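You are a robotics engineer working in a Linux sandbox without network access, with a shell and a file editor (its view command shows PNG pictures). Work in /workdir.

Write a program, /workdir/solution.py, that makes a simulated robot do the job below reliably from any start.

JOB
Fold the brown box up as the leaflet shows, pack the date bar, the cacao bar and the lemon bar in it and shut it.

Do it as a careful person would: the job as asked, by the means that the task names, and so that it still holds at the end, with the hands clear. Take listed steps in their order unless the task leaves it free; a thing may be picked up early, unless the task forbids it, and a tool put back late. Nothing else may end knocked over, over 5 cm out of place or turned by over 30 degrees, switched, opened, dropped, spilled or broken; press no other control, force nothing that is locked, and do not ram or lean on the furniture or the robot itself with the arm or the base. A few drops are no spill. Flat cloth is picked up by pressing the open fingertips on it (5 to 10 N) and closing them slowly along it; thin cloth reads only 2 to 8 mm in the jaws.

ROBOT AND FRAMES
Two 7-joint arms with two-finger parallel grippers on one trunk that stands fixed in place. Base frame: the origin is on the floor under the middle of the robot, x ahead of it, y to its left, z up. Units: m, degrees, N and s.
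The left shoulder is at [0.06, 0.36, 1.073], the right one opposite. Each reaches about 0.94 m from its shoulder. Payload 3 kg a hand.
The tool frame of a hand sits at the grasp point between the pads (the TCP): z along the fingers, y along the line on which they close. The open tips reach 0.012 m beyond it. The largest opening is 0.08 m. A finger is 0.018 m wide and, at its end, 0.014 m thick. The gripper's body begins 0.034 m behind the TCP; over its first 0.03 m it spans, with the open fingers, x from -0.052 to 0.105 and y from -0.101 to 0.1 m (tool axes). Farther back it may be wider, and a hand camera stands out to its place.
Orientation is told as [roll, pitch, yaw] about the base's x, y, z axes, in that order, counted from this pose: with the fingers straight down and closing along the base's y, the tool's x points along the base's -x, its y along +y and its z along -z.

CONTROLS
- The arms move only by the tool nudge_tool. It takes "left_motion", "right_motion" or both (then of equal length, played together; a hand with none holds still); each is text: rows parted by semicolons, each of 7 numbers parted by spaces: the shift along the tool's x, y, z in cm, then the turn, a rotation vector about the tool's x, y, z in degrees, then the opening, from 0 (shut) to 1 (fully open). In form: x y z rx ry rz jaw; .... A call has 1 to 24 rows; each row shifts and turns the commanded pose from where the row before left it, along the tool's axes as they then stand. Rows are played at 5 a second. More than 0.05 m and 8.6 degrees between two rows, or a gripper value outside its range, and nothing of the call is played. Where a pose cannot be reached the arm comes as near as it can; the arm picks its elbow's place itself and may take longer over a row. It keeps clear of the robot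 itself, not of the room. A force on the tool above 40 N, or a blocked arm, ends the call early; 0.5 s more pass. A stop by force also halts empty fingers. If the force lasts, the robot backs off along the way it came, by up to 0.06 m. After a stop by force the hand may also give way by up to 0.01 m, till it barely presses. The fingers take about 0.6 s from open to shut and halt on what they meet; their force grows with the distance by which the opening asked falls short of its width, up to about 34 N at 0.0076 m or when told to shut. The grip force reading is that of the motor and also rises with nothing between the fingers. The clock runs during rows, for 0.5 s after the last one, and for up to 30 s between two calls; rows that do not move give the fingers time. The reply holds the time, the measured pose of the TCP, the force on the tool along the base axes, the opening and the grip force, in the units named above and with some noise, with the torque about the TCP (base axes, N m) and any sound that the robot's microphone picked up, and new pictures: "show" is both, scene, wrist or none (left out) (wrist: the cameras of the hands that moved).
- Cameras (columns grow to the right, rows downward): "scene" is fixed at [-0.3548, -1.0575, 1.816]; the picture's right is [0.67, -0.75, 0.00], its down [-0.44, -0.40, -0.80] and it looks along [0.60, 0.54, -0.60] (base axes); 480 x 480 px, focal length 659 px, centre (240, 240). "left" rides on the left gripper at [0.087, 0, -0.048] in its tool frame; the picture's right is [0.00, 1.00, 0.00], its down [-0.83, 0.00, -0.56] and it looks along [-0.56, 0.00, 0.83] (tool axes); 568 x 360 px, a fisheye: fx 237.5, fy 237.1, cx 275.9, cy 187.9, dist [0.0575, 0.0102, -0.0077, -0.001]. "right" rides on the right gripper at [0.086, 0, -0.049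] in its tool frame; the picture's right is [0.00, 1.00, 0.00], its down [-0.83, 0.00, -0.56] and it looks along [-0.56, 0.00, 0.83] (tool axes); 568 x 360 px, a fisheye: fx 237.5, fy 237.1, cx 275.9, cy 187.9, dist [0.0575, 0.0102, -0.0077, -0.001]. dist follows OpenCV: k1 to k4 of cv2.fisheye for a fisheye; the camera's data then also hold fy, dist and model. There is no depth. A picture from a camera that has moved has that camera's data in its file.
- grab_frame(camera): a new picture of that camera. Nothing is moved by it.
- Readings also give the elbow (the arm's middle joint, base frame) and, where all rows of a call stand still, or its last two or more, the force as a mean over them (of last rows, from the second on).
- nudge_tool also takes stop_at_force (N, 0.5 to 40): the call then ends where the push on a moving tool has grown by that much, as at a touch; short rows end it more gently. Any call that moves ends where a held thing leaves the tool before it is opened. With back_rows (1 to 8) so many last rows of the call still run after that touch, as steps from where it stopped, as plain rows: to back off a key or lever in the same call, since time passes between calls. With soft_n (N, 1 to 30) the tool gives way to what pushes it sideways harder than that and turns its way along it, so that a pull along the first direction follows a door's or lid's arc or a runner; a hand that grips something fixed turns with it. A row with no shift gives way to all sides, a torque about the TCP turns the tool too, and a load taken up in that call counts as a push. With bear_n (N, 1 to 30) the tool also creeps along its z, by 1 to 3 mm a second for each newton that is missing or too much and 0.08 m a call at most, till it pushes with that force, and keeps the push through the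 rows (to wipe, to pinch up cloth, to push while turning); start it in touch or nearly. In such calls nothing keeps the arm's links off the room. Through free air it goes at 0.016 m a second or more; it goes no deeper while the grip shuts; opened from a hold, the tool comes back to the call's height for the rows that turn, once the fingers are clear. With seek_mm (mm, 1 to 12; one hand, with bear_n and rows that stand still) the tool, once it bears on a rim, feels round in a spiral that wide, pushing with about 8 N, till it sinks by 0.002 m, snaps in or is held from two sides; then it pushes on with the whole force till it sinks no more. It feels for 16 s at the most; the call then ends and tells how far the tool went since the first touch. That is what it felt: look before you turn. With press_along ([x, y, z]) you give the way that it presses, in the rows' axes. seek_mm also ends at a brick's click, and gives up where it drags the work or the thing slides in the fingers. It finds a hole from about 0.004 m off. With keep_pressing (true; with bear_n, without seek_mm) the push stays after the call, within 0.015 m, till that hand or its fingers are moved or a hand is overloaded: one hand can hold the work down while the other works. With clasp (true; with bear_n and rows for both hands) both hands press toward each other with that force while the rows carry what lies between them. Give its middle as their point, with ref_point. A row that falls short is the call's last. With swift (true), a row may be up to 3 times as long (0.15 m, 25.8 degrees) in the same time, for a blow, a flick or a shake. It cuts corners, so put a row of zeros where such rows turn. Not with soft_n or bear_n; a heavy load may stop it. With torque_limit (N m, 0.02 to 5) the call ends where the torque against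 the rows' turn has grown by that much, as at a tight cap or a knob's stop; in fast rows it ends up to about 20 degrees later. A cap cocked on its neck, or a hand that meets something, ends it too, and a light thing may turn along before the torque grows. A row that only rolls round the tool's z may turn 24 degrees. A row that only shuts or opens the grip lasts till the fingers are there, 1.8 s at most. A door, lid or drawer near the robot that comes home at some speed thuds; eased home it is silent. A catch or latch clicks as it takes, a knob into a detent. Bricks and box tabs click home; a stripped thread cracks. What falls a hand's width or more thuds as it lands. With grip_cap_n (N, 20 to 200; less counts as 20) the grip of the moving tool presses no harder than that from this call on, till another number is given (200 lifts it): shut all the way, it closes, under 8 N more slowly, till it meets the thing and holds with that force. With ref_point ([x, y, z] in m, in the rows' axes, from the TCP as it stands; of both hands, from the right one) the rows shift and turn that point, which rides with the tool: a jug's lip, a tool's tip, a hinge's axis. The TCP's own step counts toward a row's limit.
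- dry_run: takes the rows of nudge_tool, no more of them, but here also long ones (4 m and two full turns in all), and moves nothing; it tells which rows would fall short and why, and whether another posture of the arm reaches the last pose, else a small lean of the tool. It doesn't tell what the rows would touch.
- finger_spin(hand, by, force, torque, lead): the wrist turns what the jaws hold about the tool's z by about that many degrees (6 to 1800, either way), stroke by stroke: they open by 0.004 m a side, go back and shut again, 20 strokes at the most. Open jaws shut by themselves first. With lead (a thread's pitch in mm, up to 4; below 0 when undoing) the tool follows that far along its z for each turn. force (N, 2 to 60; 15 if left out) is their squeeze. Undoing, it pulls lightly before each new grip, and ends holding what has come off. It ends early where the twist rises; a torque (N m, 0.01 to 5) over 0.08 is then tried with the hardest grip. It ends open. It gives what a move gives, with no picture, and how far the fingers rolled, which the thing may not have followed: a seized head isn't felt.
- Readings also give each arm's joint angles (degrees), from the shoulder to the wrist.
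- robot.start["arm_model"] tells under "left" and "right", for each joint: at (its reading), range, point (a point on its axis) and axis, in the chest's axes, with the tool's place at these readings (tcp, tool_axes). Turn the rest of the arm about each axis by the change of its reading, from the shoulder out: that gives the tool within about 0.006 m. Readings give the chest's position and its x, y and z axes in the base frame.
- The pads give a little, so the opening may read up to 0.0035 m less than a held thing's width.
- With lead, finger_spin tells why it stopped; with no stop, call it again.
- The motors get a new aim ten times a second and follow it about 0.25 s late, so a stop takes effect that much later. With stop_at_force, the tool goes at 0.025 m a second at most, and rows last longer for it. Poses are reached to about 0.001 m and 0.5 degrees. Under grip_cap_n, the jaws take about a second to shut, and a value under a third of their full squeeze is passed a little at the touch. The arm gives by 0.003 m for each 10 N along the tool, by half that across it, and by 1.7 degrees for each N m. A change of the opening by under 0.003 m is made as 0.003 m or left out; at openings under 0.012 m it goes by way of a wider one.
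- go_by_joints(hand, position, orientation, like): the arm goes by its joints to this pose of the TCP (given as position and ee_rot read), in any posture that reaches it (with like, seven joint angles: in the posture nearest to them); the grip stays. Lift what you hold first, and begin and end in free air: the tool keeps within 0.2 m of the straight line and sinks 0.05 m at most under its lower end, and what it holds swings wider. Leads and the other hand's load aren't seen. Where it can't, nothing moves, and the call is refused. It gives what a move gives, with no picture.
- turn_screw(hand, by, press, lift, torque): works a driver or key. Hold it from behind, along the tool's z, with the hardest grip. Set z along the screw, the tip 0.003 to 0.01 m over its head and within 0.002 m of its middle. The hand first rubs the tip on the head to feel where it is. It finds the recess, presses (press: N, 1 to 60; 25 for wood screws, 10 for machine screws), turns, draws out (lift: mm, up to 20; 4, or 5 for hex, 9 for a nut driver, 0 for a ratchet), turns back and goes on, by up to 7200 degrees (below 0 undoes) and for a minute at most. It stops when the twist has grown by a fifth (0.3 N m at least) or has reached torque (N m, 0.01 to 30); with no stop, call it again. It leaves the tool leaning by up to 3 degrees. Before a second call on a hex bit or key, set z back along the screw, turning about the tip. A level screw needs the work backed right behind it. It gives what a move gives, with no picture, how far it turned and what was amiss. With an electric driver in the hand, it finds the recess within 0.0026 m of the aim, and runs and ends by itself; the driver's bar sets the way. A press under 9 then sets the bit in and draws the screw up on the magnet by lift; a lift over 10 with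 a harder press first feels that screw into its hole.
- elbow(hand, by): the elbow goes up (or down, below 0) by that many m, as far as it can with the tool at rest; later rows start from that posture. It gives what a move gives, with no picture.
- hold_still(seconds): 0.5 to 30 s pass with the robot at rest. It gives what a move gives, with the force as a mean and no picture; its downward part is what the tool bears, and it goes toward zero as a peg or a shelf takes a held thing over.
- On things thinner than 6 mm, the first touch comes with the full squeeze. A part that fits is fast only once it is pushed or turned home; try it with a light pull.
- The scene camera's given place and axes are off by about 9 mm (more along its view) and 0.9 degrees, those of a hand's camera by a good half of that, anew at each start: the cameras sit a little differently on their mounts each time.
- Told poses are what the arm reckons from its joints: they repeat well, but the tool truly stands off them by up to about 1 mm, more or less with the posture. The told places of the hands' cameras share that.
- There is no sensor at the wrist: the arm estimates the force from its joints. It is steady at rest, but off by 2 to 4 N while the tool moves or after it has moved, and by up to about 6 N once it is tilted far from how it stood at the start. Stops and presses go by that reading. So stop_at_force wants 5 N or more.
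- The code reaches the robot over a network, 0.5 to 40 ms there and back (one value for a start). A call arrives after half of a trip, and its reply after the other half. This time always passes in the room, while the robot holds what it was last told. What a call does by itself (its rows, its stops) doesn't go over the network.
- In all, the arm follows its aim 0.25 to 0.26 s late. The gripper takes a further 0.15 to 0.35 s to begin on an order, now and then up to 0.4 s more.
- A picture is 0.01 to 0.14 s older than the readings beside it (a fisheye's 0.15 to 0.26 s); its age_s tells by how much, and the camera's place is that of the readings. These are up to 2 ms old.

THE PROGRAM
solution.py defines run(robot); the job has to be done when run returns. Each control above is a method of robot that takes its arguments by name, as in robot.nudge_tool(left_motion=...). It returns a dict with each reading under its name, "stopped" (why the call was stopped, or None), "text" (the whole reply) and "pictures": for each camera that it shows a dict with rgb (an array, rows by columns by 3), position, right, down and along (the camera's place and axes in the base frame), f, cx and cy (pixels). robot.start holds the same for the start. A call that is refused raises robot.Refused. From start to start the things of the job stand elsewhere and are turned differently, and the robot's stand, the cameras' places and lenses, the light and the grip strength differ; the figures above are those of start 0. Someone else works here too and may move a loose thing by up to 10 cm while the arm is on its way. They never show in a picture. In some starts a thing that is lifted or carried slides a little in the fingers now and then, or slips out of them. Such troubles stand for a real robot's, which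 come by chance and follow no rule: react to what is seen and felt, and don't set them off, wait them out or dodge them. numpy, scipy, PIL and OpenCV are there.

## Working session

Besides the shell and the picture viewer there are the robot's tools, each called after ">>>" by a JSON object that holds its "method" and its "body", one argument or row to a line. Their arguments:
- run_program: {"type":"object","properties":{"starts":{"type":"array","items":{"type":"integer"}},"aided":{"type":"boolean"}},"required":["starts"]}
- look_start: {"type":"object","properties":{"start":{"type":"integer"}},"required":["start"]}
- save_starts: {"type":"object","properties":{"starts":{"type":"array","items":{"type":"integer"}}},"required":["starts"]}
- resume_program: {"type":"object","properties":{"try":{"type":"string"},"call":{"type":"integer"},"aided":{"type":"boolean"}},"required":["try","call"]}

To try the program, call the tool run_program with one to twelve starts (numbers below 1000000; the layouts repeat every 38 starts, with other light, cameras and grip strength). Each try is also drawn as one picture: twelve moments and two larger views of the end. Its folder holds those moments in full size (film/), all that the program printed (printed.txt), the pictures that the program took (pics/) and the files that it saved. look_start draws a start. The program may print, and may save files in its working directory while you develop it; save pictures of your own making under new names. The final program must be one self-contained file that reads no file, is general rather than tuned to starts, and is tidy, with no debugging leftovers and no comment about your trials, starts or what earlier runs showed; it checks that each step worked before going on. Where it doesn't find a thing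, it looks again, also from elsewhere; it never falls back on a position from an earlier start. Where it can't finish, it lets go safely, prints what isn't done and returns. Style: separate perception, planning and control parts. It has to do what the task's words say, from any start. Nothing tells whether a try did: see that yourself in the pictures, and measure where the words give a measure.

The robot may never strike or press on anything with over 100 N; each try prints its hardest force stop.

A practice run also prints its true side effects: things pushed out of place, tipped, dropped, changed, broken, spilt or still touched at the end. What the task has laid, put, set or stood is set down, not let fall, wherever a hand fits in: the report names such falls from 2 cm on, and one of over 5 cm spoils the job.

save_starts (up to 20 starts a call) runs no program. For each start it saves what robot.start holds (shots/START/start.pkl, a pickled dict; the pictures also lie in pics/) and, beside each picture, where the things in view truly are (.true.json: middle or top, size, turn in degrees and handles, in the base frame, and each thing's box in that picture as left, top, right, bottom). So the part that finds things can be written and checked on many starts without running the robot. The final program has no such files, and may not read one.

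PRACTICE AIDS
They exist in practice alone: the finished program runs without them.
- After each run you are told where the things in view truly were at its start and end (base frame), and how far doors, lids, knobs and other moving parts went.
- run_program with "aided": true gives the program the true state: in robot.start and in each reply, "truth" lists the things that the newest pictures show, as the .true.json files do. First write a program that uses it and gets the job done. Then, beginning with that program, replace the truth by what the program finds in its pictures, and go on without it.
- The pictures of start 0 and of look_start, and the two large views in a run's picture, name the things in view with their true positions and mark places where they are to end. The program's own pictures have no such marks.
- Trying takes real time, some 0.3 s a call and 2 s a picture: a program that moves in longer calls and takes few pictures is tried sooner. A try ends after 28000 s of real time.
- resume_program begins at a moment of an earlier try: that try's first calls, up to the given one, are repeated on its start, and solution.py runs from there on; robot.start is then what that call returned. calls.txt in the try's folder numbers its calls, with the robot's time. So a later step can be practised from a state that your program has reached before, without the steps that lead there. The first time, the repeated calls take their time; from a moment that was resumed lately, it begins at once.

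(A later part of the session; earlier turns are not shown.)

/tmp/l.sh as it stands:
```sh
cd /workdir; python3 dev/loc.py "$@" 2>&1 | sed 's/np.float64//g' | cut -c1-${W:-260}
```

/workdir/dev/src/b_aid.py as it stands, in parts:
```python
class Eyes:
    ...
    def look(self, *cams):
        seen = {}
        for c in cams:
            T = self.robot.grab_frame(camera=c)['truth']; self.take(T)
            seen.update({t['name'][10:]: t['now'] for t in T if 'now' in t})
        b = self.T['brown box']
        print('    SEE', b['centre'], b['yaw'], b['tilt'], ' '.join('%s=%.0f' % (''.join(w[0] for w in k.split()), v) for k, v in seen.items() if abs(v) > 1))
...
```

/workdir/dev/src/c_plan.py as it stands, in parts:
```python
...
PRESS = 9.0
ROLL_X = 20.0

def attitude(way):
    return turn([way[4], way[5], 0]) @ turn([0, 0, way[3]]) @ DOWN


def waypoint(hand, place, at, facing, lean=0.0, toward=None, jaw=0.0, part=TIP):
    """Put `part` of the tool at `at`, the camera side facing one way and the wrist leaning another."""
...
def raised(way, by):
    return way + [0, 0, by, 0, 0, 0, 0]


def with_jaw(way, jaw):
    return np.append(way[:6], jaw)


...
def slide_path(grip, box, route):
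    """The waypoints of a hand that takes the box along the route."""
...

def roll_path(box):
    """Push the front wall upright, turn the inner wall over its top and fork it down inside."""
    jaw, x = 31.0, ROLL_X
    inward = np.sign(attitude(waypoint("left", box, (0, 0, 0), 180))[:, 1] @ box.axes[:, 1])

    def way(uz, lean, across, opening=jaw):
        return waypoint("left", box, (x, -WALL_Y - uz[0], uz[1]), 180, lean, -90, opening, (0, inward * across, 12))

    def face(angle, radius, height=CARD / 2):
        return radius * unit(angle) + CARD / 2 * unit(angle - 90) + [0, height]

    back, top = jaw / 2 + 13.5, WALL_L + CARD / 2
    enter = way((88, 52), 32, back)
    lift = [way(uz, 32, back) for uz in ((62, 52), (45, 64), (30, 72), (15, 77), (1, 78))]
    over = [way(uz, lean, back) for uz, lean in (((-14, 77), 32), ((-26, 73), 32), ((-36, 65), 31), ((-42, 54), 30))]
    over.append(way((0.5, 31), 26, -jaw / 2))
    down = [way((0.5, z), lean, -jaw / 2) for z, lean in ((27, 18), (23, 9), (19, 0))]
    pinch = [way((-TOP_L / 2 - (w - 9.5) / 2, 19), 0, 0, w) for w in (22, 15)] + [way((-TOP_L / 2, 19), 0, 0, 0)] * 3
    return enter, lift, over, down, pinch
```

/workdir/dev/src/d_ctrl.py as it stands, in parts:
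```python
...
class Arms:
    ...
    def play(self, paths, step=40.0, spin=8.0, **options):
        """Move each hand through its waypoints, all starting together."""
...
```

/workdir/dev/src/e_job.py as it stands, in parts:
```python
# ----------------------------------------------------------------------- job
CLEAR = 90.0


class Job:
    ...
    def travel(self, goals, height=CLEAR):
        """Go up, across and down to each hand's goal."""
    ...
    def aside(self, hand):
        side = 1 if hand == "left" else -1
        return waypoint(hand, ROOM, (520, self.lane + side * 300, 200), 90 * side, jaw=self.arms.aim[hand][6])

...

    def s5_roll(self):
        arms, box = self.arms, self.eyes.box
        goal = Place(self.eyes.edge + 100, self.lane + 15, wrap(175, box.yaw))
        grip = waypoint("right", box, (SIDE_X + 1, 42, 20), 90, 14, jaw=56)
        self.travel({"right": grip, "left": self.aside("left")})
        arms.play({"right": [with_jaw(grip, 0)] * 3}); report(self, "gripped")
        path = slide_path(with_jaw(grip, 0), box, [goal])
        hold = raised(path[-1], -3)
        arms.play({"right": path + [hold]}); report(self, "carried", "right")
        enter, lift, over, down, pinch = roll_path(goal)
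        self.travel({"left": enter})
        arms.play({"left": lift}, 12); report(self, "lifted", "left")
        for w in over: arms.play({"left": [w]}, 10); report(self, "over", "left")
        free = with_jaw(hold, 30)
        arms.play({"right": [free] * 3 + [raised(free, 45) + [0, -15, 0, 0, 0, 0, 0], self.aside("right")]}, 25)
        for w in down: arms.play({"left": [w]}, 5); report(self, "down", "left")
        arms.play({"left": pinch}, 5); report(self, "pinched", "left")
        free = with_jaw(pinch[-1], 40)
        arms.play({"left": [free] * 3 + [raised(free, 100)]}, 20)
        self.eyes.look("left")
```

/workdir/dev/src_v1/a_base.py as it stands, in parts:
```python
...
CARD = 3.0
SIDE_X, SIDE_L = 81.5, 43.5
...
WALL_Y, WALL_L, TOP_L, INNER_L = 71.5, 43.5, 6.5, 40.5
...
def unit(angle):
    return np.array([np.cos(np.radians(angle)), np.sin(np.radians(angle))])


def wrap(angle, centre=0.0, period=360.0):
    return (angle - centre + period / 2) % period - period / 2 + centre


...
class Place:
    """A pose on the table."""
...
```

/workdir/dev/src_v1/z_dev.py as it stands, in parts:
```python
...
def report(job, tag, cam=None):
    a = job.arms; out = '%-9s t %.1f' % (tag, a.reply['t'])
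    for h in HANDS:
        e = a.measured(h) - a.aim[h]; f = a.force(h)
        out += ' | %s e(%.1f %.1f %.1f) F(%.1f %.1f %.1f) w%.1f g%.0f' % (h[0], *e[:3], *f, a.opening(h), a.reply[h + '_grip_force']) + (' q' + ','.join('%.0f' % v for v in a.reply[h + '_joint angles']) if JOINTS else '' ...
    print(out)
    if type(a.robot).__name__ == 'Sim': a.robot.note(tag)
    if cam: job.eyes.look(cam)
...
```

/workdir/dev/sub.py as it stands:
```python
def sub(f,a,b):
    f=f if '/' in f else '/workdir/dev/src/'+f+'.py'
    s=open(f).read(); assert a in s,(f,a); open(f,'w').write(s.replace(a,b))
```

```bash
cd /workdir; grep -h "over\|stopped\|SEE" runs/013_start1/printed.txt runs/013_start9/printed.txt runs/014_start1/printed.txt runs/012_start1/printed.txt | cut -c1-230 | head -50; python3 - <<'E'
import sys; sys.path.insert(0,'dev')
from sub import sub
s=open('dev/src/c_plan.py').read()
i=s.index('def roll_path')
s=s[:i]+'''def side_grip(box, side, lean, jaw):
    """The right hand across the back end of a side wall that leans outward."""
    at = (side * (SIDE_X + 19 * unit(lean)[1]), 42, CARD / 2 + 19 * unit(lean)[0])
    tilt = np.array([side * lean, 14.0])
    return waypoint("right", box, at, 90, np.hypot(*tilt), np.degrees(np.arctan2(tilt[1], tilt[0])), jaw)


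def roll_path(box):
    """Push the front wall upright, turn the inner wall over its top and fork it down inside."""
    jaw = 31.0
    inward = np.sign(attitude(waypoint("left", box, (0, 0, 0), 0))[:, 1] @ box.axes[:, 1])

    def way(uz, lean, across, opening=jaw):
        return waypoint("left", box, (ROLL_X, -WALL_Y - uz[0], uz[1]), 0, lean, -90, opening, (0, inward * across, 12))

    back = jaw / 2 + 13.5
    enter = way((102, 23), 14, back)
    lift = [way(uz, lean, back) for uz, lean in (((84, 24), 15), ((72, 42), 21), ((58, 56), 27), ((44, 66), 32), ((30, 73), 32), ((15, 77), 32), ((1, 78), 32))]
    over = [way(uz, lean, back) for uz, lean in (((-14, 77), 32), ((-26, 73), 32), ((-36, 65), 31), ((-42, 54), 30))]
    over.append(way((0.5, 30), 25, -jaw / 2))
    down = [way((0.5, z), lean, -jaw / 2) for z, lean in ((27, 18), (23, 9), (19, 0))]
    pinch = [way((-TOP_L / 2 - (w - 9.5) / 2, 19), 0, 0, w) for w in (22, 15)] + [way((-TOP_L / 2, 19), 0, 0, 0)] * 3
    return enter, lift, over, down, pinch


'''
s=s.replace('ROLL_X = 20.0','ROLL_X = -18.0')
open('dev/src/c_plan.py','w').write(s)
s=open('dev/src/e_job.py').read()
i=s.index('    def s5_roll')
s=s[:i]+'''    def s5_roll(self):
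        arms, box = self.arms, self.eyes.box
        goal = Place(self.eyes.edge + 92, self.lane + 10, wrap(158, box.yaw))
        grip = side_grip(box, -1, 26, 50)
        self.travel({"right": grip, "left": self.aside("left")})
        arms.play({"right": [with_jaw(grip, 0)] * 3}); report(self, "gripped")
        path = slide_path(with_jaw(grip, 0), box, [goal])
        arms.play({"right": path + [raised(path[-1], -2)]}); report(self, "carried", "right")
        enter, lift, over, down, pinch = roll_path(goal)
        self.travel({"left": enter})
        arms.play({"left": lift}, 12); report(self, "lifted", "left")
        arms.play({"right": [raised(side_grip(goal, -1, lean, 0), -3) for lean in (20, 13, 6, 0)]}); report(self, "upright", "left")
        for w in over: arms.play({"left": [w]}, 10); report(self, "over", "left")
        free = side_grip(goal, -1, 0, 30)
        arms.play({"right": [free] * 3 + [raised(free, 50) + np.r_[goal.axes @ [0, 20, 0], np.zeros(4)]]}, 25)
        if SECOND:
            grip = side_grip(goal, 1, 0, 50)
            self.travel({"right": grip}, 80)
            arms.play({"right": [with_jaw(grip, 0)] * 4}); report(self, "second", "left")
            arms.play({"left": down[:1]}, 5)
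            arms.play({"right": [with_jaw(grip, 30)] * 3 + [raised(with_jaw(grip, 30), 50)]})
        arms.play({"right": [self.aside("right")]}, 30)
        for w in down: arms.play({"left": [w]}, 5); report(self, "down", "left")
        arms.play({"left": pinch}, 5); report(self, "pinched", "left")
        free = with_jaw(pinch[-1], 40)
        arms.play({"left": [free] * 3 + [raised(free, 100)]}, 20)
        self.eyes.look("left")


'''
s=s.replace('CLEAR = 90.0','CLEAR = 90.0\nimport os; SECOND=int(os.environ.get("SECOND",1))')
open('dev/src/e_job.py','w').write(s)
E
SECOND=0 bash /tmp/l.sh 1 5 5;  bash /tmp/l.sh 1 5 5 | tail -n 16
```

```text
  > stopped in row 2 (right hand): the force on the tool passed its limit at 40 N (the readings are from after the stop); the commanded pose is now the measured one
  > stopped in row 3 (right hand): the force on the tool passed its limit at 40 N (the readings are from after the stop); the commanded pose is now the measured one
  > stopped in row 5 (right hand): the force on the tool passed its limit at 41 N (the readings are from after the stop); the commanded pose is now the measured one
  > stopped in row 3 (right hand): the force on the tool passed its limit at 40 N (the readings are from after the stop); the commanded pose is now the measured one
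  > stopped in row 4 (right hand): the force on the tool passed its limit at 40 N (the readings are from after the stop); the commanded pose is now the measured one
  > stopped in row 1 (right hand): the force on the tool passed its limit at 40 N (the readings are from after the stop); the commanded pose is now the measured one
  > stopped in row 1 (right hand): the force on the tool passed its limit at 40 N (the readings are from after the stop); the commanded pose is now the measured one
  > stopped in row 5 (right hand): the force on the tool passed its limit at 40 N (the readings are from after the stop); the commanded pose is now the measured one
  > stopped in row 5 (right hand): the force on the tool passed its limit at 40 N (the readings are from after the stop); the commanded pose is now the measured one
  > stopped in row 5 (right hand): the force on the tool passed its limit at 50 N (the readings are from after the stop); the commanded pose is now the measured one
  > stopped in row 3 (right hand): the force on the tool passed its limit at 40 N (the readings are from after the stop); the commanded pose is now the measured one
  > stopped in row 3 (right hand): the force on the tool passed its limit at 40 N (the readings are from after the stop); the commanded pose is now the measured one
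  > stopped in row 4 (right hand): the force on the tool passed its limit at 40 N (the readings are from after the stop); the commanded pose is now the measured one
  > stopped in row 4 (right hand): the force on the tool passed its limit at 40 N (the readings are from after the stop); the commanded pose is now the measured one
    SEE [0.627, -0.162, 0.741] 176.0 0 {}
over      t 17.0 | l e(1.9 -0.7 9.9) F(-5.7 3.0 17.9) w0.0 g34 | r e(-14.4 1.1 7.9) F(-0.5 0.4 -0.5) w0.0 g33
    SEE [0.628, -0.163, 0.741] 176.0 0 {}
over      t 18.1 | l e(1.9 -0.7 9.9) F(-4.9 2.5 17.0) w0.0 g34 | r e(-14.0 1.1 7.7) F(-0.9 -0.2 2.7) w0.0 g32
    SEE [0.628, -0.163, 0.741] 176.0 0 {}
over      t 19.1 | l e(2.0 -0.7 9.9) F(-5.1 2.6 17.7) w0.0 g34 | r e(-14.1 1.3 7.5) F(-1.1 -0.6 -0.1) w0.0 g32
    SEE [0.628, -0.163, 0.741] 176.0 0 {}
over      t 20.2 | l e(2.0 -0.8 9.9) F(-4.7 3.1 17.2) w0.0 g34 | r e(-14.4 1.2 7.3) F(-1.0 -1.1 0.9) w0.0 g32
    SEE [0.628, -0.163, 0.741] 176.0 0 {}
over      t 21.4 | l e(2.1 -0.8 9.9) F(-4.5 1.2 16.9) w0.0 g34 | r e(-14.6 0.8 7.6) F(-0.3 -1.7 0.5) w0.0 g32
    SEE [0.629, -0.163, 0.741] 176.0 0 {}
over      t 22.5 | l e(2.1 -0.8 9.9) F(-4.1 2.0 16.8) w0.0 g34 | r e(-14.2 0.8 8.5) F(0.1 0.0 2.1) w0.0 g32
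    SEE [0.629, -0.163, 0.741] 176.0 0 {}
    SEE [0.628, -0.162, 0.742] 176.0 0 {}
over      t 46.0 | l e(-64.9 70.5 25.4) F(0.3 0.6 -0.1) w0.0 g34 | r e(-33.9 -63.4 62.5) F(-1.1 -1.1 0.9) w0.0 g30
    SEE [0.628, -0.162, 0.742] 176.0 0 {}
over      t 47.2 | l e(-58.7 68.0 21.6) F(-0.5 0.4 0.1) w0.0 g34 | r e(-33.9 -63.5 62.5) F(-1.0 -0.9 0.8) w0.0 g30
    SEE [0.628, -0.162, 0.742] 176.0 0 {}
over      t 48.3 | l e(-52.1 65.6 18.1) F(-0.5 2.2 1.4) w0.0 g34 | r e(-33.9 -63.5 62.5) F(-1.0 -0.8 0.8) w0.0 g30
    SEE [0.628, -0.162, 0.742] 176.0 0 {}
over      t 49.5 | l e(-48.6 62.0 15.6) F(-1.0 1.2 0.9) w0.0 g35 | r e(-33.9 -63.5 62.5) F(-1.0 -0.3 0.7) w0.0 g30
    SEE [0.628, -0.162, 0.742] 176.0 0 {}
over      t 50.6 | l e(-46.8 61.5 14.6) F(-0.8 0.7 1.8) w0.0 g34 | r e(-34.0 -63.5 62.5) F(-1.3 -0.5 0.5) w0.0 g30
    SEE [0.628, -0.162, 0.742] 176.0 0 {}
over      t 51.8 | l e(-42.9 62.8 15.8) F(6.1 3.8 4.7) w0.0 g34 | r e(-36.8 -64.4 60.1) F(-6.5 -3.3 -3.4) w0.0 g31
    SEE [0.628, -0.162, 0.742] 176.0 0 {}
== s5_roll
gripped   t 93.8 | l e(0.1 0.1 0.1) F(-1.3 -0.0 -0.5) w-1.6 g19 | r e(0.1 -0.5 1.0) F(-0.5 -1.3 2.0) w3.0 g32
carried   t 101.0 | l e(0.1 0.1 0.1) F(-0.9 -0.2 -0.6) w-1.6 g19 | r e(0.3 0.8 2.4) F(-0.6 1.6 4.0) w3.0 g32
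    SEE [(0.6145), (-0.1939), (0.7415)] 161.8 0.0 rs=54 ls=64 rfe=60 lfe=61 rbe=60 lbe=60 fw=36
lifted    t 107.9 | l e(1.6 1.4 0.5) F(2.1 3.5 0.1) w30.9 g1 | r e(-0.0 -0.2 2.4) F(-1.3 -0.3 4.7) w3.0 g32
    SEE [(0.6142), (-0.195), (0.7415)] 161.8 0.0 rs=52 ls=64 rfe=85 lfe=86 rbe=60 lbe=60 fw=83 wt=4 iw=3
upright   t 109.2 | l e(1.5 1.2 0.4) F(2.6 3.0 -0.4) w30.9 g1 | r e(-0.3 -0.9 3.3) F(-1.7 -2.5 5.4) w3.0 g32
    SEE [(0.6177), (-0.1918), (0.7415)] 158.7 0.0 rs=52 ls=90 rfe=87 lfe=90 rbe=60 lbe=59 fw=85 wt=3 iw=3
over      t 110.1 | l e(2.6 2.9 0.6) F(3.8 5.7 0.6) w30.8 g2 | r e(-0.3 -1.0 3.3) F(-1.7 -2.5 5.2) w3.0 g32
    SEE [(0.618), (-0.1917), (0.7415)] 158.6 0.0 rs=52 ls=90 rfe=95 lfe=90 rbe=60 lbe=59 fw=90 wt=12 iw=6
over      t 111.0 | l e(2.9 3.5 0.4) F(4.2 6.5 1.0) w30.7 g2 | r e(-0.4 -1.4 3.3) F(-2.1 -3.4 5.2) w3.0 g32
    SEE [(0.6179), (-0.1921), (0.7416)] 158.6 0.1 rs=52 ls=90 rfe=102 lfe=90 rbe=60 lbe=59 fw=90 wt=32 iw=6
over      t 111.9 | l e(2.9 2.7 2.2) F(3.2 4.1 3.6) w30.8 g2 | r e(-0.3 -1.6 3.3) F(-2.1 -3.0 5.3) w3.0 g32
    SEE [(0.6182), (-0.1921), (0.7415)] 158.4 0.0 rs=52 ls=90 rfe=113 lfe=90 rbe=60 lbe=59 fw=90 wt=51 iw=6
over      t 112.8 | l e(3.6 3.9 5.6) F(3.0 8.1 8.6) w30.8 g2 | r e(-0.3 -1.6 3.3) F(-2.2 -3.4 5.1) w3.0 g32
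    SEE [(0.6182), (-0.1922), (0.7415)] 158.4 0.0 rs=53 ls=90 rfe=129 lfe=90 rbe=60 lbe=59 fw=90 wt=68 iw=6
over      t 113.5 | l e(2.4 0.9 7.8) F(0.7 2.9 11.5) w31.1 g0 | r e(-0.3 -1.6 3.3) F(-2.1 -3.3 4.8) w3.0 g32
    SEE [(0.6182), (-0.1922), (0.7415)] 158.4 0.0 rs=53 ls=90 rfe=135 lfe=90 rbe=60 lbe=59 fw=90 wt=73 iw=6
down      t 118.4 | l e(2.4 0.3 6.9) F(1.9 2.2 10.0) w31.0 g0 | r e(0.3 0.0 0.2) F(0.8 0.9 -1.1) w30.0 g0
    SEE [(0.6181), (-0.1927), (0.7415)] 158.4 0.0 rs=55 ls=89 rfe=151 lfe=90 rbe=60 lbe=59 fw=90 wt=91 iw=6
down      t 119.3 | l e(2.5 -0.1 8.2) F(0.8 1.7 11.6) w31.0 g0 | r e(0.3 0.0 0.2) F(0.6 1.3 -0.7) w30.0 g0
    SEE [(0.6179), (-0.1932), (0.7415)] 158.4 0.0 rs=55 ls=90 rfe=156 lfe=90 rbe=60 lbe=59 fw=90 wt=97 iw=18
down      t 120.2 | l e(1.5 -1.6 6.4) F(1.2 -0.9 8.6) w31.0 g0 | r e(0.3 0.0 0.2) F(0.5 0.6 -0.6) w30.0 g0
    SEE [(0.6179), (-0.1932), (0.7415)] 158.4 0.0 rs=54 ls=90 rfe=159 lfe=90 rbe=60 lbe=59 fw=88 wt=96 iw=37
  > sound: click
pinched   t 121.9 | l e(0.2 -1.7 3.5) F(-0.6 -3.3 3.1) w9.4 g34 | r e(0.3 0.0 0.2) F(0.4 0.5 -0.5) w30.0 g0
    SEE [(0.617), (-0.1911), (0.7415)] 158.0 0.0 rs=52 ls=89 rfe=123 lfe=90 rbe=60 lbe=59 fw=90 wt=91 iw=90
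    SEE [(0.617), (-0.1911), (0.7415)] 158.0 0.0 rs=52 ls=89 rfe=123 lfe=90 rbe=60 lbe=59 fw=90 wt=91 iw=90
   -- hand gap (23, 113.9, 'left_body', 'right_wrist') arm gap (-17, 90.5, (6, 4), '72,8,-34,136,8,28,-37', '23,40,9,94,-20,73,-136') touch {} maxF 15
sim t 124 real 9 {'right side': 51.5, 'left side': 89.2, 'right front ear': 122.8, 'left front ear': 89.8, 'right back ear': 60.0, 'left back ear': 59.3, 'front wall': 89.6, 'wall top': 90.7, 'inner wall': 89.8, 'back wall': -0.0, 'lid': 0.0, 'right lid wing':
over      t 113.5 | l e(2.4 0.9 7.8) F(0.1 3.5 10.6) w31.0 g0 | r e(-0.3 -1.7 3.3) F(-1.3 -3.6 5.3) w3.0 g32
    SEE [(0.6182), (-0.1923), (0.7415)] 158.4 0.0 rs=53 ls=90 rfe=135 lfe=90 rbe=60 lbe=59 fw=90 wt=73 iw=6
second    t 118.9 | l e(6.4 2.0 7.8) F(7.2 2.8 8.8) w31.4 g4 | r e(-8.0 -0.9 1.3) F(-12.9 -1.6 7.7) w-1.3 g20
    SEE [(0.6381), (-0.1954), (0.7415)] 164.5 0.0 rs=23 ls=88 rfe=124 lfe=91 rbe=60 lbe=59 fw=90 wt=75 iw=5
down      t 124.5 | l e(3.6 0.2 8.4) F(3.6 1.8 11.8) w31.3 g3 | r e(-0.1 0.0 -0.1) F(0.0 0.4 -0.2) w30.0 g0
    SEE [(0.6354), (-0.1971), (0.7415)] 163.8 0.0 rs=21 ls=89 rfe=135 lfe=91 rbe=60 lbe=59 fw=90 wt=87 iw=6
down      t 125.4 | l e(3.0 -0.1 8.0) F(2.3 1.9 10.4) w31.0 g0 | r e(-0.1 0.0 -0.1) F(0.1 0.6 -0.2) w30.0 g0
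    SEE [(0.635), (-0.198), (0.7415)] 163.8 0.0 rs=30 ls=90 rfe=150 lfe=90 rbe=60 lbe=59 fw=90 wt=97 iw=17
down      t 126.3 | l e(2.4 -0.6 7.5) F(2.1 0.9 10.4) w31.1 g1 | r e(-0.1 0.0 -0.1) F(0.2 0.7 -0.3) w30.0 g0
    SEE [(0.6347), (-0.1986), (0.7415)] 163.7 0.0 rs=31 ls=90 rfe=156 lfe=90 rbe=60 lbe=59 fw=90 wt=97 iw=35
  > sound: click
pinched   t 128.0 | l e(0.2 -1.7 3.4) F(-0.5 -2.7 4.9) w9.4 g34 | r e(-0.1 0.0 -0.1) F(0.1 0.9 -0.3) w30.0 g0
    SEE [(0.6274), (-0.1954), (0.7416)] 158.0 0.1 rs=32 ls=89 rfe=112 lfe=90 rbe=60 lbe=59 fw=90 wt=91 iw=90
    SEE [(0.6274), (-0.1954), (0.7416)] 158.0 0.0 rs=32 ls=89 rfe=112 lfe=90 rbe=60 lbe=59 fw=90 wt=91 iw=90
   -- hand gap (6, 115.9, 'left_body', 'right_block') arm gap (-17, 90.5, (6, 4), '72,8,-34,136,8,28,-37', '23,40,9,94,-20,73,-136') touch {} maxF 17
sim t 130 real 10 {'right side': 31.6, 'left side': 89.2, 'right front ear': 112.1, 'left front ear': 89.8, 'right back ear': 59.6, 'left back ear': 59.2, 'front wall': 89.6, 'wall top': 90.6, 'inner wall': 89.9, 'back wall': -0.1, 'lid': 0.0, 'right lid wing'
```

```bash
cd /workdir && ls dev dev/src && cat dev/src/a_base.py dev/src/b_aid.py dev/src/c_plan.py
```

```text
dev:
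cam.py
dill_lite.py
e1.py
e2.py
e3.py
e4.py
film.py
gap.py
kin.py
lay.py
lib0.py
lib1.py
loc.py
reach.py
sim.py
src
src_v1
sub.py
v

dev/src:
a_base.py
b_aid.py
c_plan.py
d_ctrl.py
e_job.py
z_dev.py
"""Fold a roll-end mailer box, pack three bars in it and shut it."""
import cv2
import numpy as np
from scipy.optimize import least_squares
from scipy.spatial.transform import Rotation

# Lengths are in mm and angles in degrees throughout; heights count from the table top.
# Box frame: origin under the middle of the base, +y toward the lid, +x toward the right side.
HANDS = ("left", "right")
TABLE_Z = 740.0
DOWN = np.diag([-1.0, 1.0, -1.0])
CARD = 3.0
SIDE_X, SIDE_L = 81.5, 43.5
EAR_Y = 68.3
WALL_Y, WALL_L, TOP_L, INNER_L = 71.5, 43.5, 6.5, 40.5
BACK_L, LID_L = 43.1, 132.8
WING_X, WING_L = 77.0, 36.0
FLAP_Y, FLAP_L = 247.4, 35.6
BAR_NAMES = ("date", "cacao", "lemon")


class Trouble(Exception):
    """A step that cannot be carried out."""


def unit(angle):
    return np.array([np.cos(np.radians(angle)), np.sin(np.radians(angle))])


def wrap(angle, centre=0.0, period=360.0):
    return (angle - centre + period / 2) % period - period / 2 + centre


def turn(vector):
    return Rotation.from_rotvec(vector, degrees=True).as_matrix()


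def other(hand):
    return "left" if hand == "right" else "right"


class Place:
    """A pose on the table."""

    def __init__(self, x, y, yaw):
        self.xy = np.array([x, y], float)
        self.yaw = float(yaw)
        self.axes = turn([0, 0, yaw])

    def world(self, points):
        points = np.asarray(points, float)
        n = points.shape[-1]
        return points @ self.axes[:n, :n].T + np.append(self.xy, 0)[:n]

    def local(self, points):
        points = np.asarray(points, float)
        n = points.shape[-1]
        return (points - np.append(self.xy, 0)[:n]) @ self.axes[:n, :n]

    def __repr__(self):
        return "(%.1f, %.1f, %.1f deg)" % (*self.xy, self.yaw)


ROOM = Place(0, 0, 0)


class Eyes:
    def __init__(self, robot):
        self.robot = robot; self.edge = 527.0; self.T = {}
        self.take(robot.start.get('truth', []))
    def take(self, T):
        for t in T: self.T[t['name']] = t
    def look(self, *cams):
        seen = {}
        for c in cams:
            T = self.robot.grab_frame(camera=c)['truth']; self.take(T)
            seen.update({t['name'][10:]: t['now'] for t in T if 'now' in t})
        b = self.T['brown box']
        print('    SEE', b['centre'], b['yaw'], b['tilt'], ' '.join('%s=%.0f' % (''.join(w[0] for w in k.split()), v) for k, v in seen.items() if abs(v) > 1))
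    @property
    def box(self):
        b = self.T['brown box']; return Place(b['centre'][0]*1000, b['centre'][1]*1000, b['yaw'])
    def bar(self, n):
        b = self.T[n + ' bar']; return Place(b['centre'][0]*1000, b['centre'][1]*1000, b['yaw'])


# ------------------------------------------------------------------ planning
# A waypoint is [x, y, z of the TCP, yaw, lean about x, lean about y, opening].
YAW_MIDDLE = {"left": -85.0, "right": 65.0}
TIP = (0, 0, 12)
INNER_CORNER = (-8.5, 0, 11.5)
OUTER_CORNER = (7.5, 0, 12)
PRESS = 9.0
ROLL_X = -18.0


def attitude(way):
    return turn([way[4], way[5], 0]) @ turn([0, 0, way[3]]) @ DOWN


def waypoint(hand, place, at, facing, lean=0.0, toward=None, jaw=0.0, part=TIP):
    """Put `part` of the tool at `at`, the camera side facing one way and the wrist leaning another."""
    yaw = wrap(place.yaw + facing - 180, YAW_MIDDLE[hand])
    tilt = lean * unit(place.yaw + (facing if toward is None else toward) + 90)
    way = np.array([0, 0, 0, yaw, *tilt, jaw], float)
    way[:3] = place.world(at) - attitude(way) @ part
    return way


def raised(way, by):
    return way + [0, 0, by, 0, 0, 0, 0]


def with_jaw(way, jaw):
    return np.append(way[:6], jaw)


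def hold_down(hand, box, at, facing, lean):
    """Shut fingers bearing on flat card."""
    return waypoint(hand, box, (*at, CARD - PRESS), facing, lean, part=OUTER_CORNER if lean else TIP)


def fold_path(hand, box, hinge, outward, length, stop, end_lean, skew=0.0):
    """Get under an overhanging panel, carry it round and crease it flat on its parent."""
    def way(uz, lean):
        at = hinge + uz[0] * unit(outward)
        toward = outward + np.degrees(np.arctan2(skew, lean))
        return waypoint(hand, box, (*at, uz[1]), outward, np.hypot(lean, skew), toward, part=INNER_CORNER)

    def face(angle, radius, push=0.0):
        return radius * unit(angle) + (CARD / 2 - push) * unit(angle - 90) + [0, CARD / 2]

    ramp = 30.0
    below = 12 * unit(270 - ramp)
    enter = [way((length + 9, 15), ramp), way((length + 9, -15), ramp), way((length - 5, -15), ramp)]
    lift = [way(face(a, length) + below, ramp) for a in range(0, 61, 12)]
    over = []
    for a in np.linspace(60, stop, round((stop - 60) / 15) + 1)[1:]:
        share = (a - 60) / (stop - 60)
        radius = np.interp(a, [120, 180], [length - 12, length + 2])
        push = np.interp(a, [60, 135, 165, 180], [1, 4, 3, 4])
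        over.append(way(face(a, radius, push), ramp + (end_lean - ramp) * share))
    if stop > 90:
        leave = [way(face(a, length - 8), end_lean) for a in (150, 120, 90) if a < stop] + [way((16, length + 15), end_lean)]
    else:
        leave = [way(face(55, length - 8), end_lean), way((length, length / 2), end_lean), way((length + 5, length), end_lean)]
    return enter, lift, over, leave


def ear_path(hand, box, side, end, stop):
    """Take an ear by its faces and swing it in about its crease on the leaning side wall."""
    lean, radius, height = 14.0, 34.0, 21.0
    slant = turn([0, side * lean, 0])

    def way(angle, jaw, rise=0.0):
        heading = 90 * end + side * end * angle
        at = slant @ [*(radius * unit(heading) + [0, end * EAR_Y]), height + rise] + [side * SIDE_X, 0, CARD / 2]
        return waypoint(hand, box, at, heading + 180, lean, 90 - 90 * side, jaw)

    enter = [way(0, 44, 36), way(0, 44)]
    swing = [way(a, 0) for a in np.linspace(0, stop, round(stop / 7.5) + 1)]
    swing += [way(a, 0) for a in np.linspace(stop, 75, 8)]
    return enter, swing, [way(75, 36)] * 3 + [way(75, 36, 45)]


def slide_path(grip, box, route):
    """The waypoints of a hand that takes the box along the route."""
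    path, last = [], box
    for goal in route:
        n = int(max(abs(goal.yaw - last.yaw) / 7.5, np.linalg.norm(goal.xy - last.xy) / 15)) + 1
        for share in np.arange(1, n + 1) / n:
            place = Place(*(last.xy + (goal.xy - last.xy) * share), last.yaw + (goal.yaw - last.yaw) * share)
            spin = place.yaw - box.yaw
            path.append(np.r_[place.world(box.local(grip[:3])), grip[3] + spin, turn([0, 0, spin])[:2, :2] @ grip[4:6], grip[6]])
        last = goal
    return path


def side_grip(box, side, lean, jaw):
    """The right hand across the back end of a side wall that leans outward."""
    at = (side * (SIDE_X + 19 * unit(lean)[1]), 42, CARD / 2 + 19 * unit(lean)[0])
    tilt = np.array([side * lean, 14.0])
    return waypoint("right", box, at, 90, np.hypot(*tilt), np.degrees(np.arctan2(tilt[1], tilt[0])), jaw)


def roll_path(box):
    """Push the front wall upright, turn the inner wall over its top and fork it down inside."""
    jaw = 31.0
    inward = np.sign(attitude(waypoint("left", box, (0, 0, 0), 0))[:, 1] @ box.axes[:, 1])

    def way(uz, lean, across, opening=jaw):
        return waypoint("left", box, (ROLL_X, -WALL_Y - uz[0], uz[1]), 0, lean, -90, opening, (0, inward * across, 12))

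    back = jaw / 2 + 13.5
    enter = way((102, 23), 14, back)
    lift = [way(uz, lean, back) for uz, lean in (((84, 24), 15), ((72, 42), 21), ((58, 56), 27), ((44, 66), 32), ((30, 73), 32), ((15, 77), 32), ((1, 78), 32))]
    over = [way(uz, lean, back) for uz, lean in (((-14, 77), 32), ((-26, 73), 32), ((-36, 65), 31), ((-42, 54), 30))]
    over.append(way((0.5, 30), 25, -jaw / 2))
    down = [way((0.5, z), lean, -jaw / 2) for z, lean in ((27, 18), (23, 9), (19, 0))]
    pinch = [way((-TOP_L / 2 - (w - 9.5) / 2, 19), 0, 0, w) for w in (22, 15)] + [way((-TOP_L / 2, 19), 0, 0, 0)] * 3
    return enter, lift, over, down, pinch
```

```bash
cd /workdir && cat dev/src/d_ctrl.py dev/src/e_job.py dev/src/z_dev.py; cat /tmp/l.sh; cat dev/loc.py
```

```text
# ------------------------------------------------------------------- control
class Arms:
    """Plays waypoints and keeps track of the commanded poses."""

    def __init__(self, robot):
        self.robot = robot
        self.reply = robot.start
        self.aim = {hand: self.measured(hand) for hand in HANDS}

    def measured(self, hand):
        axes = Rotation.from_euler("xyz", self.reply[hand + "_ee_rot"], degrees=True).as_matrix()
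        swing = np.cross([0, 0, 1], axes[:, 2])
        swing *= np.degrees(np.arccos(min(1.0, axes[2, 2]))) / max(np.linalg.norm(swing), 1e-9)
        twist = turn(-swing) @ axes
        yaw = wrap(np.degrees(np.arctan2(twist[1, 0], twist[0, 0])), YAW_MIDDLE[hand])
        position = np.array(self.reply[hand + "_position"]) * 1000 - [0, 0, TABLE_Z]
        return np.array([*position, yaw, *swing[:2], min(80.0, self.opening(hand))])

    def opening(self, hand):
        return self.reply[hand + "_opening"] * 1000

    def force(self, hand):
        return np.array(self.reply[hand + "_contact_force"])

    def settle(self, hands):
        """In free air, count on from where the hands truly are."""
        for hand in hands:
            self.aim[hand] = with_jaw(self.measured(hand), self.aim[hand][6])

    def play(self, paths, step=40.0, spin=8.0, **options):
        """Move each hand through its waypoints, all starting together."""
        rows = {hand: self.subdivide(self.aim[hand], path, step, spin) for hand, path in paths.items()}
        count = max(len(r) for r in rows.values())
        for first in range(0, count, 24):
            motions = {}
            for hand, ways in rows.items():
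                chunk = [ways[min(i, len(ways) - 1)] for i in range(first, min(first + 24, count))]
                motions[hand + "_motion"] = ";".join(map(self.row, [self.aim[hand]] + chunk, chunk))
                self.aim[hand] = chunk[-1]
            self.reply = self.robot.nudge_tool(**motions, **options)
            debug_reply(self)
            text = self.reply["text"]
            for hand in rows:
                if "commanded pose is now" in text or hand + " hand out of reach" in text:
                    self.aim[hand] = with_jaw(self.measured(hand), self.aim[hand][6])
            if self.reply["stopped"]:
                return False
        return True

    @staticmethod
    def subdivide(start, path, step, spin):
        ways = []
        for goal in path:
            change = goal - start
            angle = np.hypot(change[3], np.hypot(*change[4:6])) * 1.05
            n = int(np.ceil(max(np.linalg.norm(change[:3]) / step, angle / spin, 1e-3)))
            ways += [with_jaw(start + change * (i + 1) / n, goal[6]) for i in range(n)]
            start = goal
        return ways

    @staticmethod
    def row(start, goal):
        axes = attitude(start)
        spin = Rotation.from_matrix(axes.T @ attitude(goal)).as_rotvec(degrees=True)
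        return " ".join("%.4f" % v for v in (*(axes.T @ (goal - start)[:3] / 10), *spin, goal[6] / 80))


# ----------------------------------------------------------------------- job
CLEAR = 90.0
import os; SECOND=int(os.environ.get("SECOND",1))


class Job:
    def __init__(self, robot):
        self.arms = Arms(robot)
        self.eyes = Eyes(robot)
        self.lane = -200.0

    def travel(self, goals, height=CLEAR):
        """Go up, across and down to each hand's goal."""
        arms = self.arms
        paths = {}
        for hand, goal in goals.items():
            start = arms.aim[hand]
            paths[hand] = [raised(start, height - start[2])] if start[2] < height - 5 else []
            paths[hand].append(raised(goal, max(0, height - goal[2])))
        arms.play(paths)
        arms.settle(goals)
        if any(np.abs(goal - arms.aim[hand]).max() > 0.5 for hand, goal in goals.items()):
            arms.play({hand: [goal] for hand, goal in goals.items()}, 25)

    @staticmethod
    def ease_down(hold):
        return [raised(hold, z) for z in np.arange(PRESS + 3, -1, -3)]

    def aside(self, hand):
        side = 1 if hand == "left" else -1
        return waypoint(hand, ROOM, (520, self.lane + side * 300, 200), 90 * side, jaw=self.arms.aim[hand][6])

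    def fold(self, worker, path, hold):
        arms, holder = self.arms, other(worker)
        enter, lift, over, leave = path
        self.travel({worker: raised(enter[0], 10), holder: raised(hold, PRESS + 12)})
        arms.play({worker: enter, holder: self.ease_down(hold)}, 7); report(self, "entered")
        arms.play({worker: lift}, 10); report(self, "lifted")
        arms.play({worker: over}, 12); report(self, "over", worker)
        arms.play({worker: leave}, 25)

    def carry(self, at, facing, route):
        """Take the box by a standing wall and slide it along the route."""
        arms, box = self.arms, self.eyes.box
        grip = waypoint("right", box, (*at, 20), facing, jaw=56)
        total = route[-1].yaw - box.yaw
        grip[3] = wrap(grip[3] + total / 2, YAW_MIDDLE["right"], 180) - total / 2
        self.travel({"right": grip, "left": self.aside("left")})
        arms.play({"right": [with_jaw(grip, 0)] * 3}); report(self, "gripped")
        path = slide_path(with_jaw(grip, 0), box, route)
        arms.play({"right": path}); report(self, "carried")
        free = with_jaw(path[-1], 50)
        arms.play({"right": [free] * 3 + [raised(free, 150)]})
        self.eyes.look("right")

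    def s0_drag(self):
        arms, eyes = self.arms, self.eyes
        box = eyes.box
        self.near = 1 if box.axes[0, 0] < 0 else -1
        self.along = np.interp(wrap(box.yaw, 0, 180), [-30, 0, 20], [10, -35, -48])
        limit = min(eyes.bar(n).world([(x, y) for x in (-17, 17) for y in (-48, 48)])[:, 1].min() for n in BAR_NAMES) - 10
        y = min(self.lane, limit - (182 if self.near > 0 else 290))
        x = eyes.edge - 36 - (box.axes[:2, :2] @ [self.near * 119, self.near * self.along])[0]
        route = [Place(box.xy[0], min(y, box.xy[1]), box.yaw), Place(x, y, box.yaw)]
        press = waypoint("right", ROOM, (*box.world((0, 30)), CARD - 6), 180, jaw=80)
        self.travel({"right": raised(press, 18), "left": self.aside("left")})
        arms.play({"right": [press]}, 4); report(self, "pressed")
        path = slide_path(press, box, route)
        arms.play({"right": path}, 8); report(self, "dragged")
        arms.play({"right": [raised(path[-1], 15), raised(path[-1], 170)]})
        eyes.look("right")

    def s1_side(self):
        box, n = self.eyes.box, self.near
        outward = 90 - 90 * n
        path = fold_path("left", box, (n * SIDE_X, n * self.along), outward, SIDE_L, 139, 28)
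        self.fold("left", path, hold_down("right", box, (-n * 40, n * 55), outward + 115, 15))
        self.eyes.look("right")
        box = self.eyes.box
        x, yaw = min(self.eyes.edge + 10, 535), wrap(270, box.yaw)
        self.carry((n * SIDE_X, 20), 90, [Place(x, box.xy[1], (box.yaw + yaw) / 2), Place(x, self.lane, yaw)])

    def s2_side(self):
        box, n = self.eyes.box, -self.near
        worker = "right" if n > 0 else "left"
        path = fold_path(worker, box, (n * SIDE_X, -46), 90 - 90 * n, SIDE_L, 139, 26)
        self.fold(worker, path, hold_down(other(worker), box, (-n * 40, 35), 90 + 90 * n, 6))
        self.eyes.look("right")

    def s3_ears(self):
        arms = self.arms
        for end in (1, -1):
            box = self.eyes.box
            paths = {"left": ear_path("left", box, -1, end, 122), "right": ear_path("right", box, 1, -end, 122)}
            self.travel({hand: path[0][0] for hand, path in paths.items()})
            arms.play({hand: [path[0][1]] * 2 + [path[1][0]] * 3 for hand, path in paths.items()}, 20); report(self, "gripped")
            arms.play({hand: path[1][:17] for hand, path in paths.items()}); report(self, "swung", "left"); self.eyes.look("right")
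            arms.play({hand: path[1][17:] + path[2] for hand, path in paths.items()}); report(self, "left", "left")

    def s4_front(self):
        box = self.eyes.box
        path = fold_path("left", box, (-10, -WALL_Y), -90, WALL_L + TOP_L + INNER_L, 82, 30, -20)
        self.fold("left", path, hold_down("right", box, (32, 38), 50, 8))
        self.eyes.look("right")
        box = self.eyes.box

    def s5_roll(self):
        arms, box = self.arms, self.eyes.box
        goal = Place(self.eyes.edge + 92, self.lane + 10, wrap(158, box.yaw))
        grip = side_grip(box, -1, 26, 50)
        self.travel({"right": grip, "left": self.aside("left")})
        arms.play({"right": [with_jaw(grip, 0)] * 3}); report(self, "gripped")
        path = slide_path(with_jaw(grip, 0), box, [goal])
        arms.play({"right": path + [raised(path[-1], -2)]}); report(self, "carried", "right")
        enter, lift, over, down, pinch = roll_path(goal)
        self.travel({"left": enter})
        arms.play({"left": lift}, 12); report(self, "lifted", "left")
        arms.play({"right": [raised(side_grip(goal, -1, lean, 0), -3) for lean in (20, 13, 6, 0)]}); report(self, "upright", "left")
        for w in over: arms.play({"left": [w]}, 10); report(self, "over", "left")
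        free = side_grip(goal, -1, 0, 30)
        arms.play({"right": [free] * 3 + [raised(free, 50) + np.r_[goal.axes @ [0, 20, 0], np.zeros(4)]]}, 25)
        if SECOND:
            grip = side_grip(goal, 1, 0, 50)
            self.travel({"right": grip}, 80)
            arms.play({"right": [with_jaw(grip, 0)] * 4}); report(self, "second", "left")
            arms.play({"left": down[:1]}, 5)
            arms.play({"right": [with_jaw(grip, 30)] * 3 + [raised(with_jaw(grip, 30), 50)]})
        arms.play({"right": [self.aside("right")]}, 30)
        for w in down: arms.play({"left": [w]}, 5); report(self, "down", "left")
        arms.play({"left": pinch}, 5); report(self, "pinched", "left")
        free = with_jaw(pinch[-1], 40)
        arms.play({"left": [free] * 3 + [raised(free, 100)]}, 20)
        self.eyes.look("left")


FIRST, LAST = 0, 99
JOINTS = False
def debug_reply(arms):
    for ln in arms.reply['text'].split('\n'):
        if not ln.startswith(('stops so far','t:','left_','right_','chest','left joints','right joints')): print('  >',ln[:300])
def report(job, tag, cam=None):
    a = job.arms; out = '%-9s t %.1f' % (tag, a.reply['t'])
    for h in HANDS:
        e = a.measured(h) - a.aim[h]; f = a.force(h)
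        out += ' | %s e(%.1f %.1f %.1f) F(%.1f %.1f %.1f) w%.1f g%.0f' % (h[0], *e[:3], *f, a.opening(h), a.reply[h + '_grip_force']) + (' q' + ','.join('%.0f' % v for v in a.reply[h + '_joint angles']) if JOINTS else '')
    print(out)
    if type(a.robot).__name__ == 'Sim': a.robot.note(tag)
    if cam: job.eyes.look(cam)
def run(robot):
    job = Job(robot)
    local = type(robot).__name__ == 'Sim'
    if local and robot.saved: job.arms.aim, vars_ = robot.saved; job.__dict__.update(vars_)
    for k, name in sorted((int(n[1:].split('_')[0]), n) for n in dir(job) if n[0] == 's' and n[1].isdigit()):
        if FIRST <= k <= LAST:
            print('==', name)
            if local: robot.stage(k, name, (job.arms.aim, {a: b for a, b in job.__dict__.items() if a not in ('arms', 'eyes')}))
            getattr(job, name)()
    if local: robot.stage(LAST + 1, 'end', (job.arms.aim, {a: b for a, b in job.__dict__.items() if a not in ('arms', 'eyes')}))
cd /workdir; python3 dev/loc.py "$@" 2>&1 | sed 's/np.float64//g' | cut -c1-${W:-260}
import sys,time,os; sys.path.insert(0,'/workdir/dev'); from sim import *
import types
def source(first=0,last=99,eyes='b_aid'):
    s=''.join(open('/workdir/dev/src/%s.py'%f).read() for f in('a_base',eyes,'c_plan','d_ctrl','e_job','z_dev'))
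    return s.replace('FIRST, LAST = 0, 99','FIRST, LAST = %d, %d'%(first,last))
if __name__=='__main__':
    if sys.argv[1]=='build': open('/workdir/solution.py','w').write(source(int(sys.argv[2]),int(sys.argv[3]),*sys.argv[4:])); sys.exit()
    start,first,last=map(int,sys.argv[1:4]); kw=eval('dict(%s)'%(sys.argv[4] if len(sys.argv)>4 else ''))
    sol=types.ModuleType('sol'); sys.modules['sol']=sol; exec(compile(source(first,last),'sol','exec'),sol.__dict__)
    t=time.time()
    if first: s=pickle.load(open(f'/tmp/snap_{start}_{first}.pkl','rb')); s.P.update(kw)
    else: s=Sim(start,**{'edge':.527,**kw})
    try: sol.run(s)
    finally:
        print('sim t %.0f real %.0f'%(s.d.time,time.time()-t),{k:float(v) for k,v in s.angles().items()}); pickle.dump((s.P,s.hist),open('/tmp/last.pkl','wb'))
```

```bash
cd /workdir && ls runs runs/016_start1 runs/016_start1/pics runs/016_start1/film runs/003_start*/pics | head -120; ls dev/v
```

```text
runs:
003_start26
004_start26
005_start26
006_start1
007_start1
008_start1
009_start1
010_start1
011_start1
012_start1
012_start19
012_start9
013_start1
013_start19
013_start9
014_start1
014_start37
015_start1
015_start3
016_start1
016_start11

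runs/003_start26/pics:
000_left.json
000_left.png
000_right.json
000_right.png
000_scene.json
000_scene.png
002_right.json
002_right.png
004_right.json
004_right.png
007_right.json
007_right.png
009_right.json
009_right.png
010_scene.json
010_scene.png

runs/016_start1:
calls.txt
film
film.png
pics
printed.txt
solution.py

runs/016_start1/film:
00_0s.png
01_14s.png
02_25s.png
03_37s.png
04_49s.png
05_64s.png
06_70s.png
07_82s.png
08_94s.png
09_107s.png
10_120s.png
11_129s.png

runs/016_start1/pics:
000_left.json
000_left.png
000_right.json
000_right.png
000_scene.json
000_scene.png
007_right.json
007_right.png
015_left.json
015_left.png
017_right.json
017_right.png
025_right.json
025_right.png
033_left.json
033_left.png
035_right.json
035_right.png
043_left.json
043_left.png
044_right.json
044_right.png
047_left.json
047_left.png
055_left.json
055_left.png
056_right.json
056_right.png
059_left.json
059_left.png
066_left.json
066_left.png
068_right.json
068_right.png
075_right.json
075_right.png
080_left.json
080_left.png
082_left.json
082_left.png
084_left.json
084_left.png
087_left.json
087_left.png
089_left.json
089_left.png
091_left.json
091_left.png
095_left.json
095_left.png
097_left.json
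097_left.png
099_left.json
099_left.png
101_left.json
101_left.png
a.png
f.png
sc0.png
sc20.png
```

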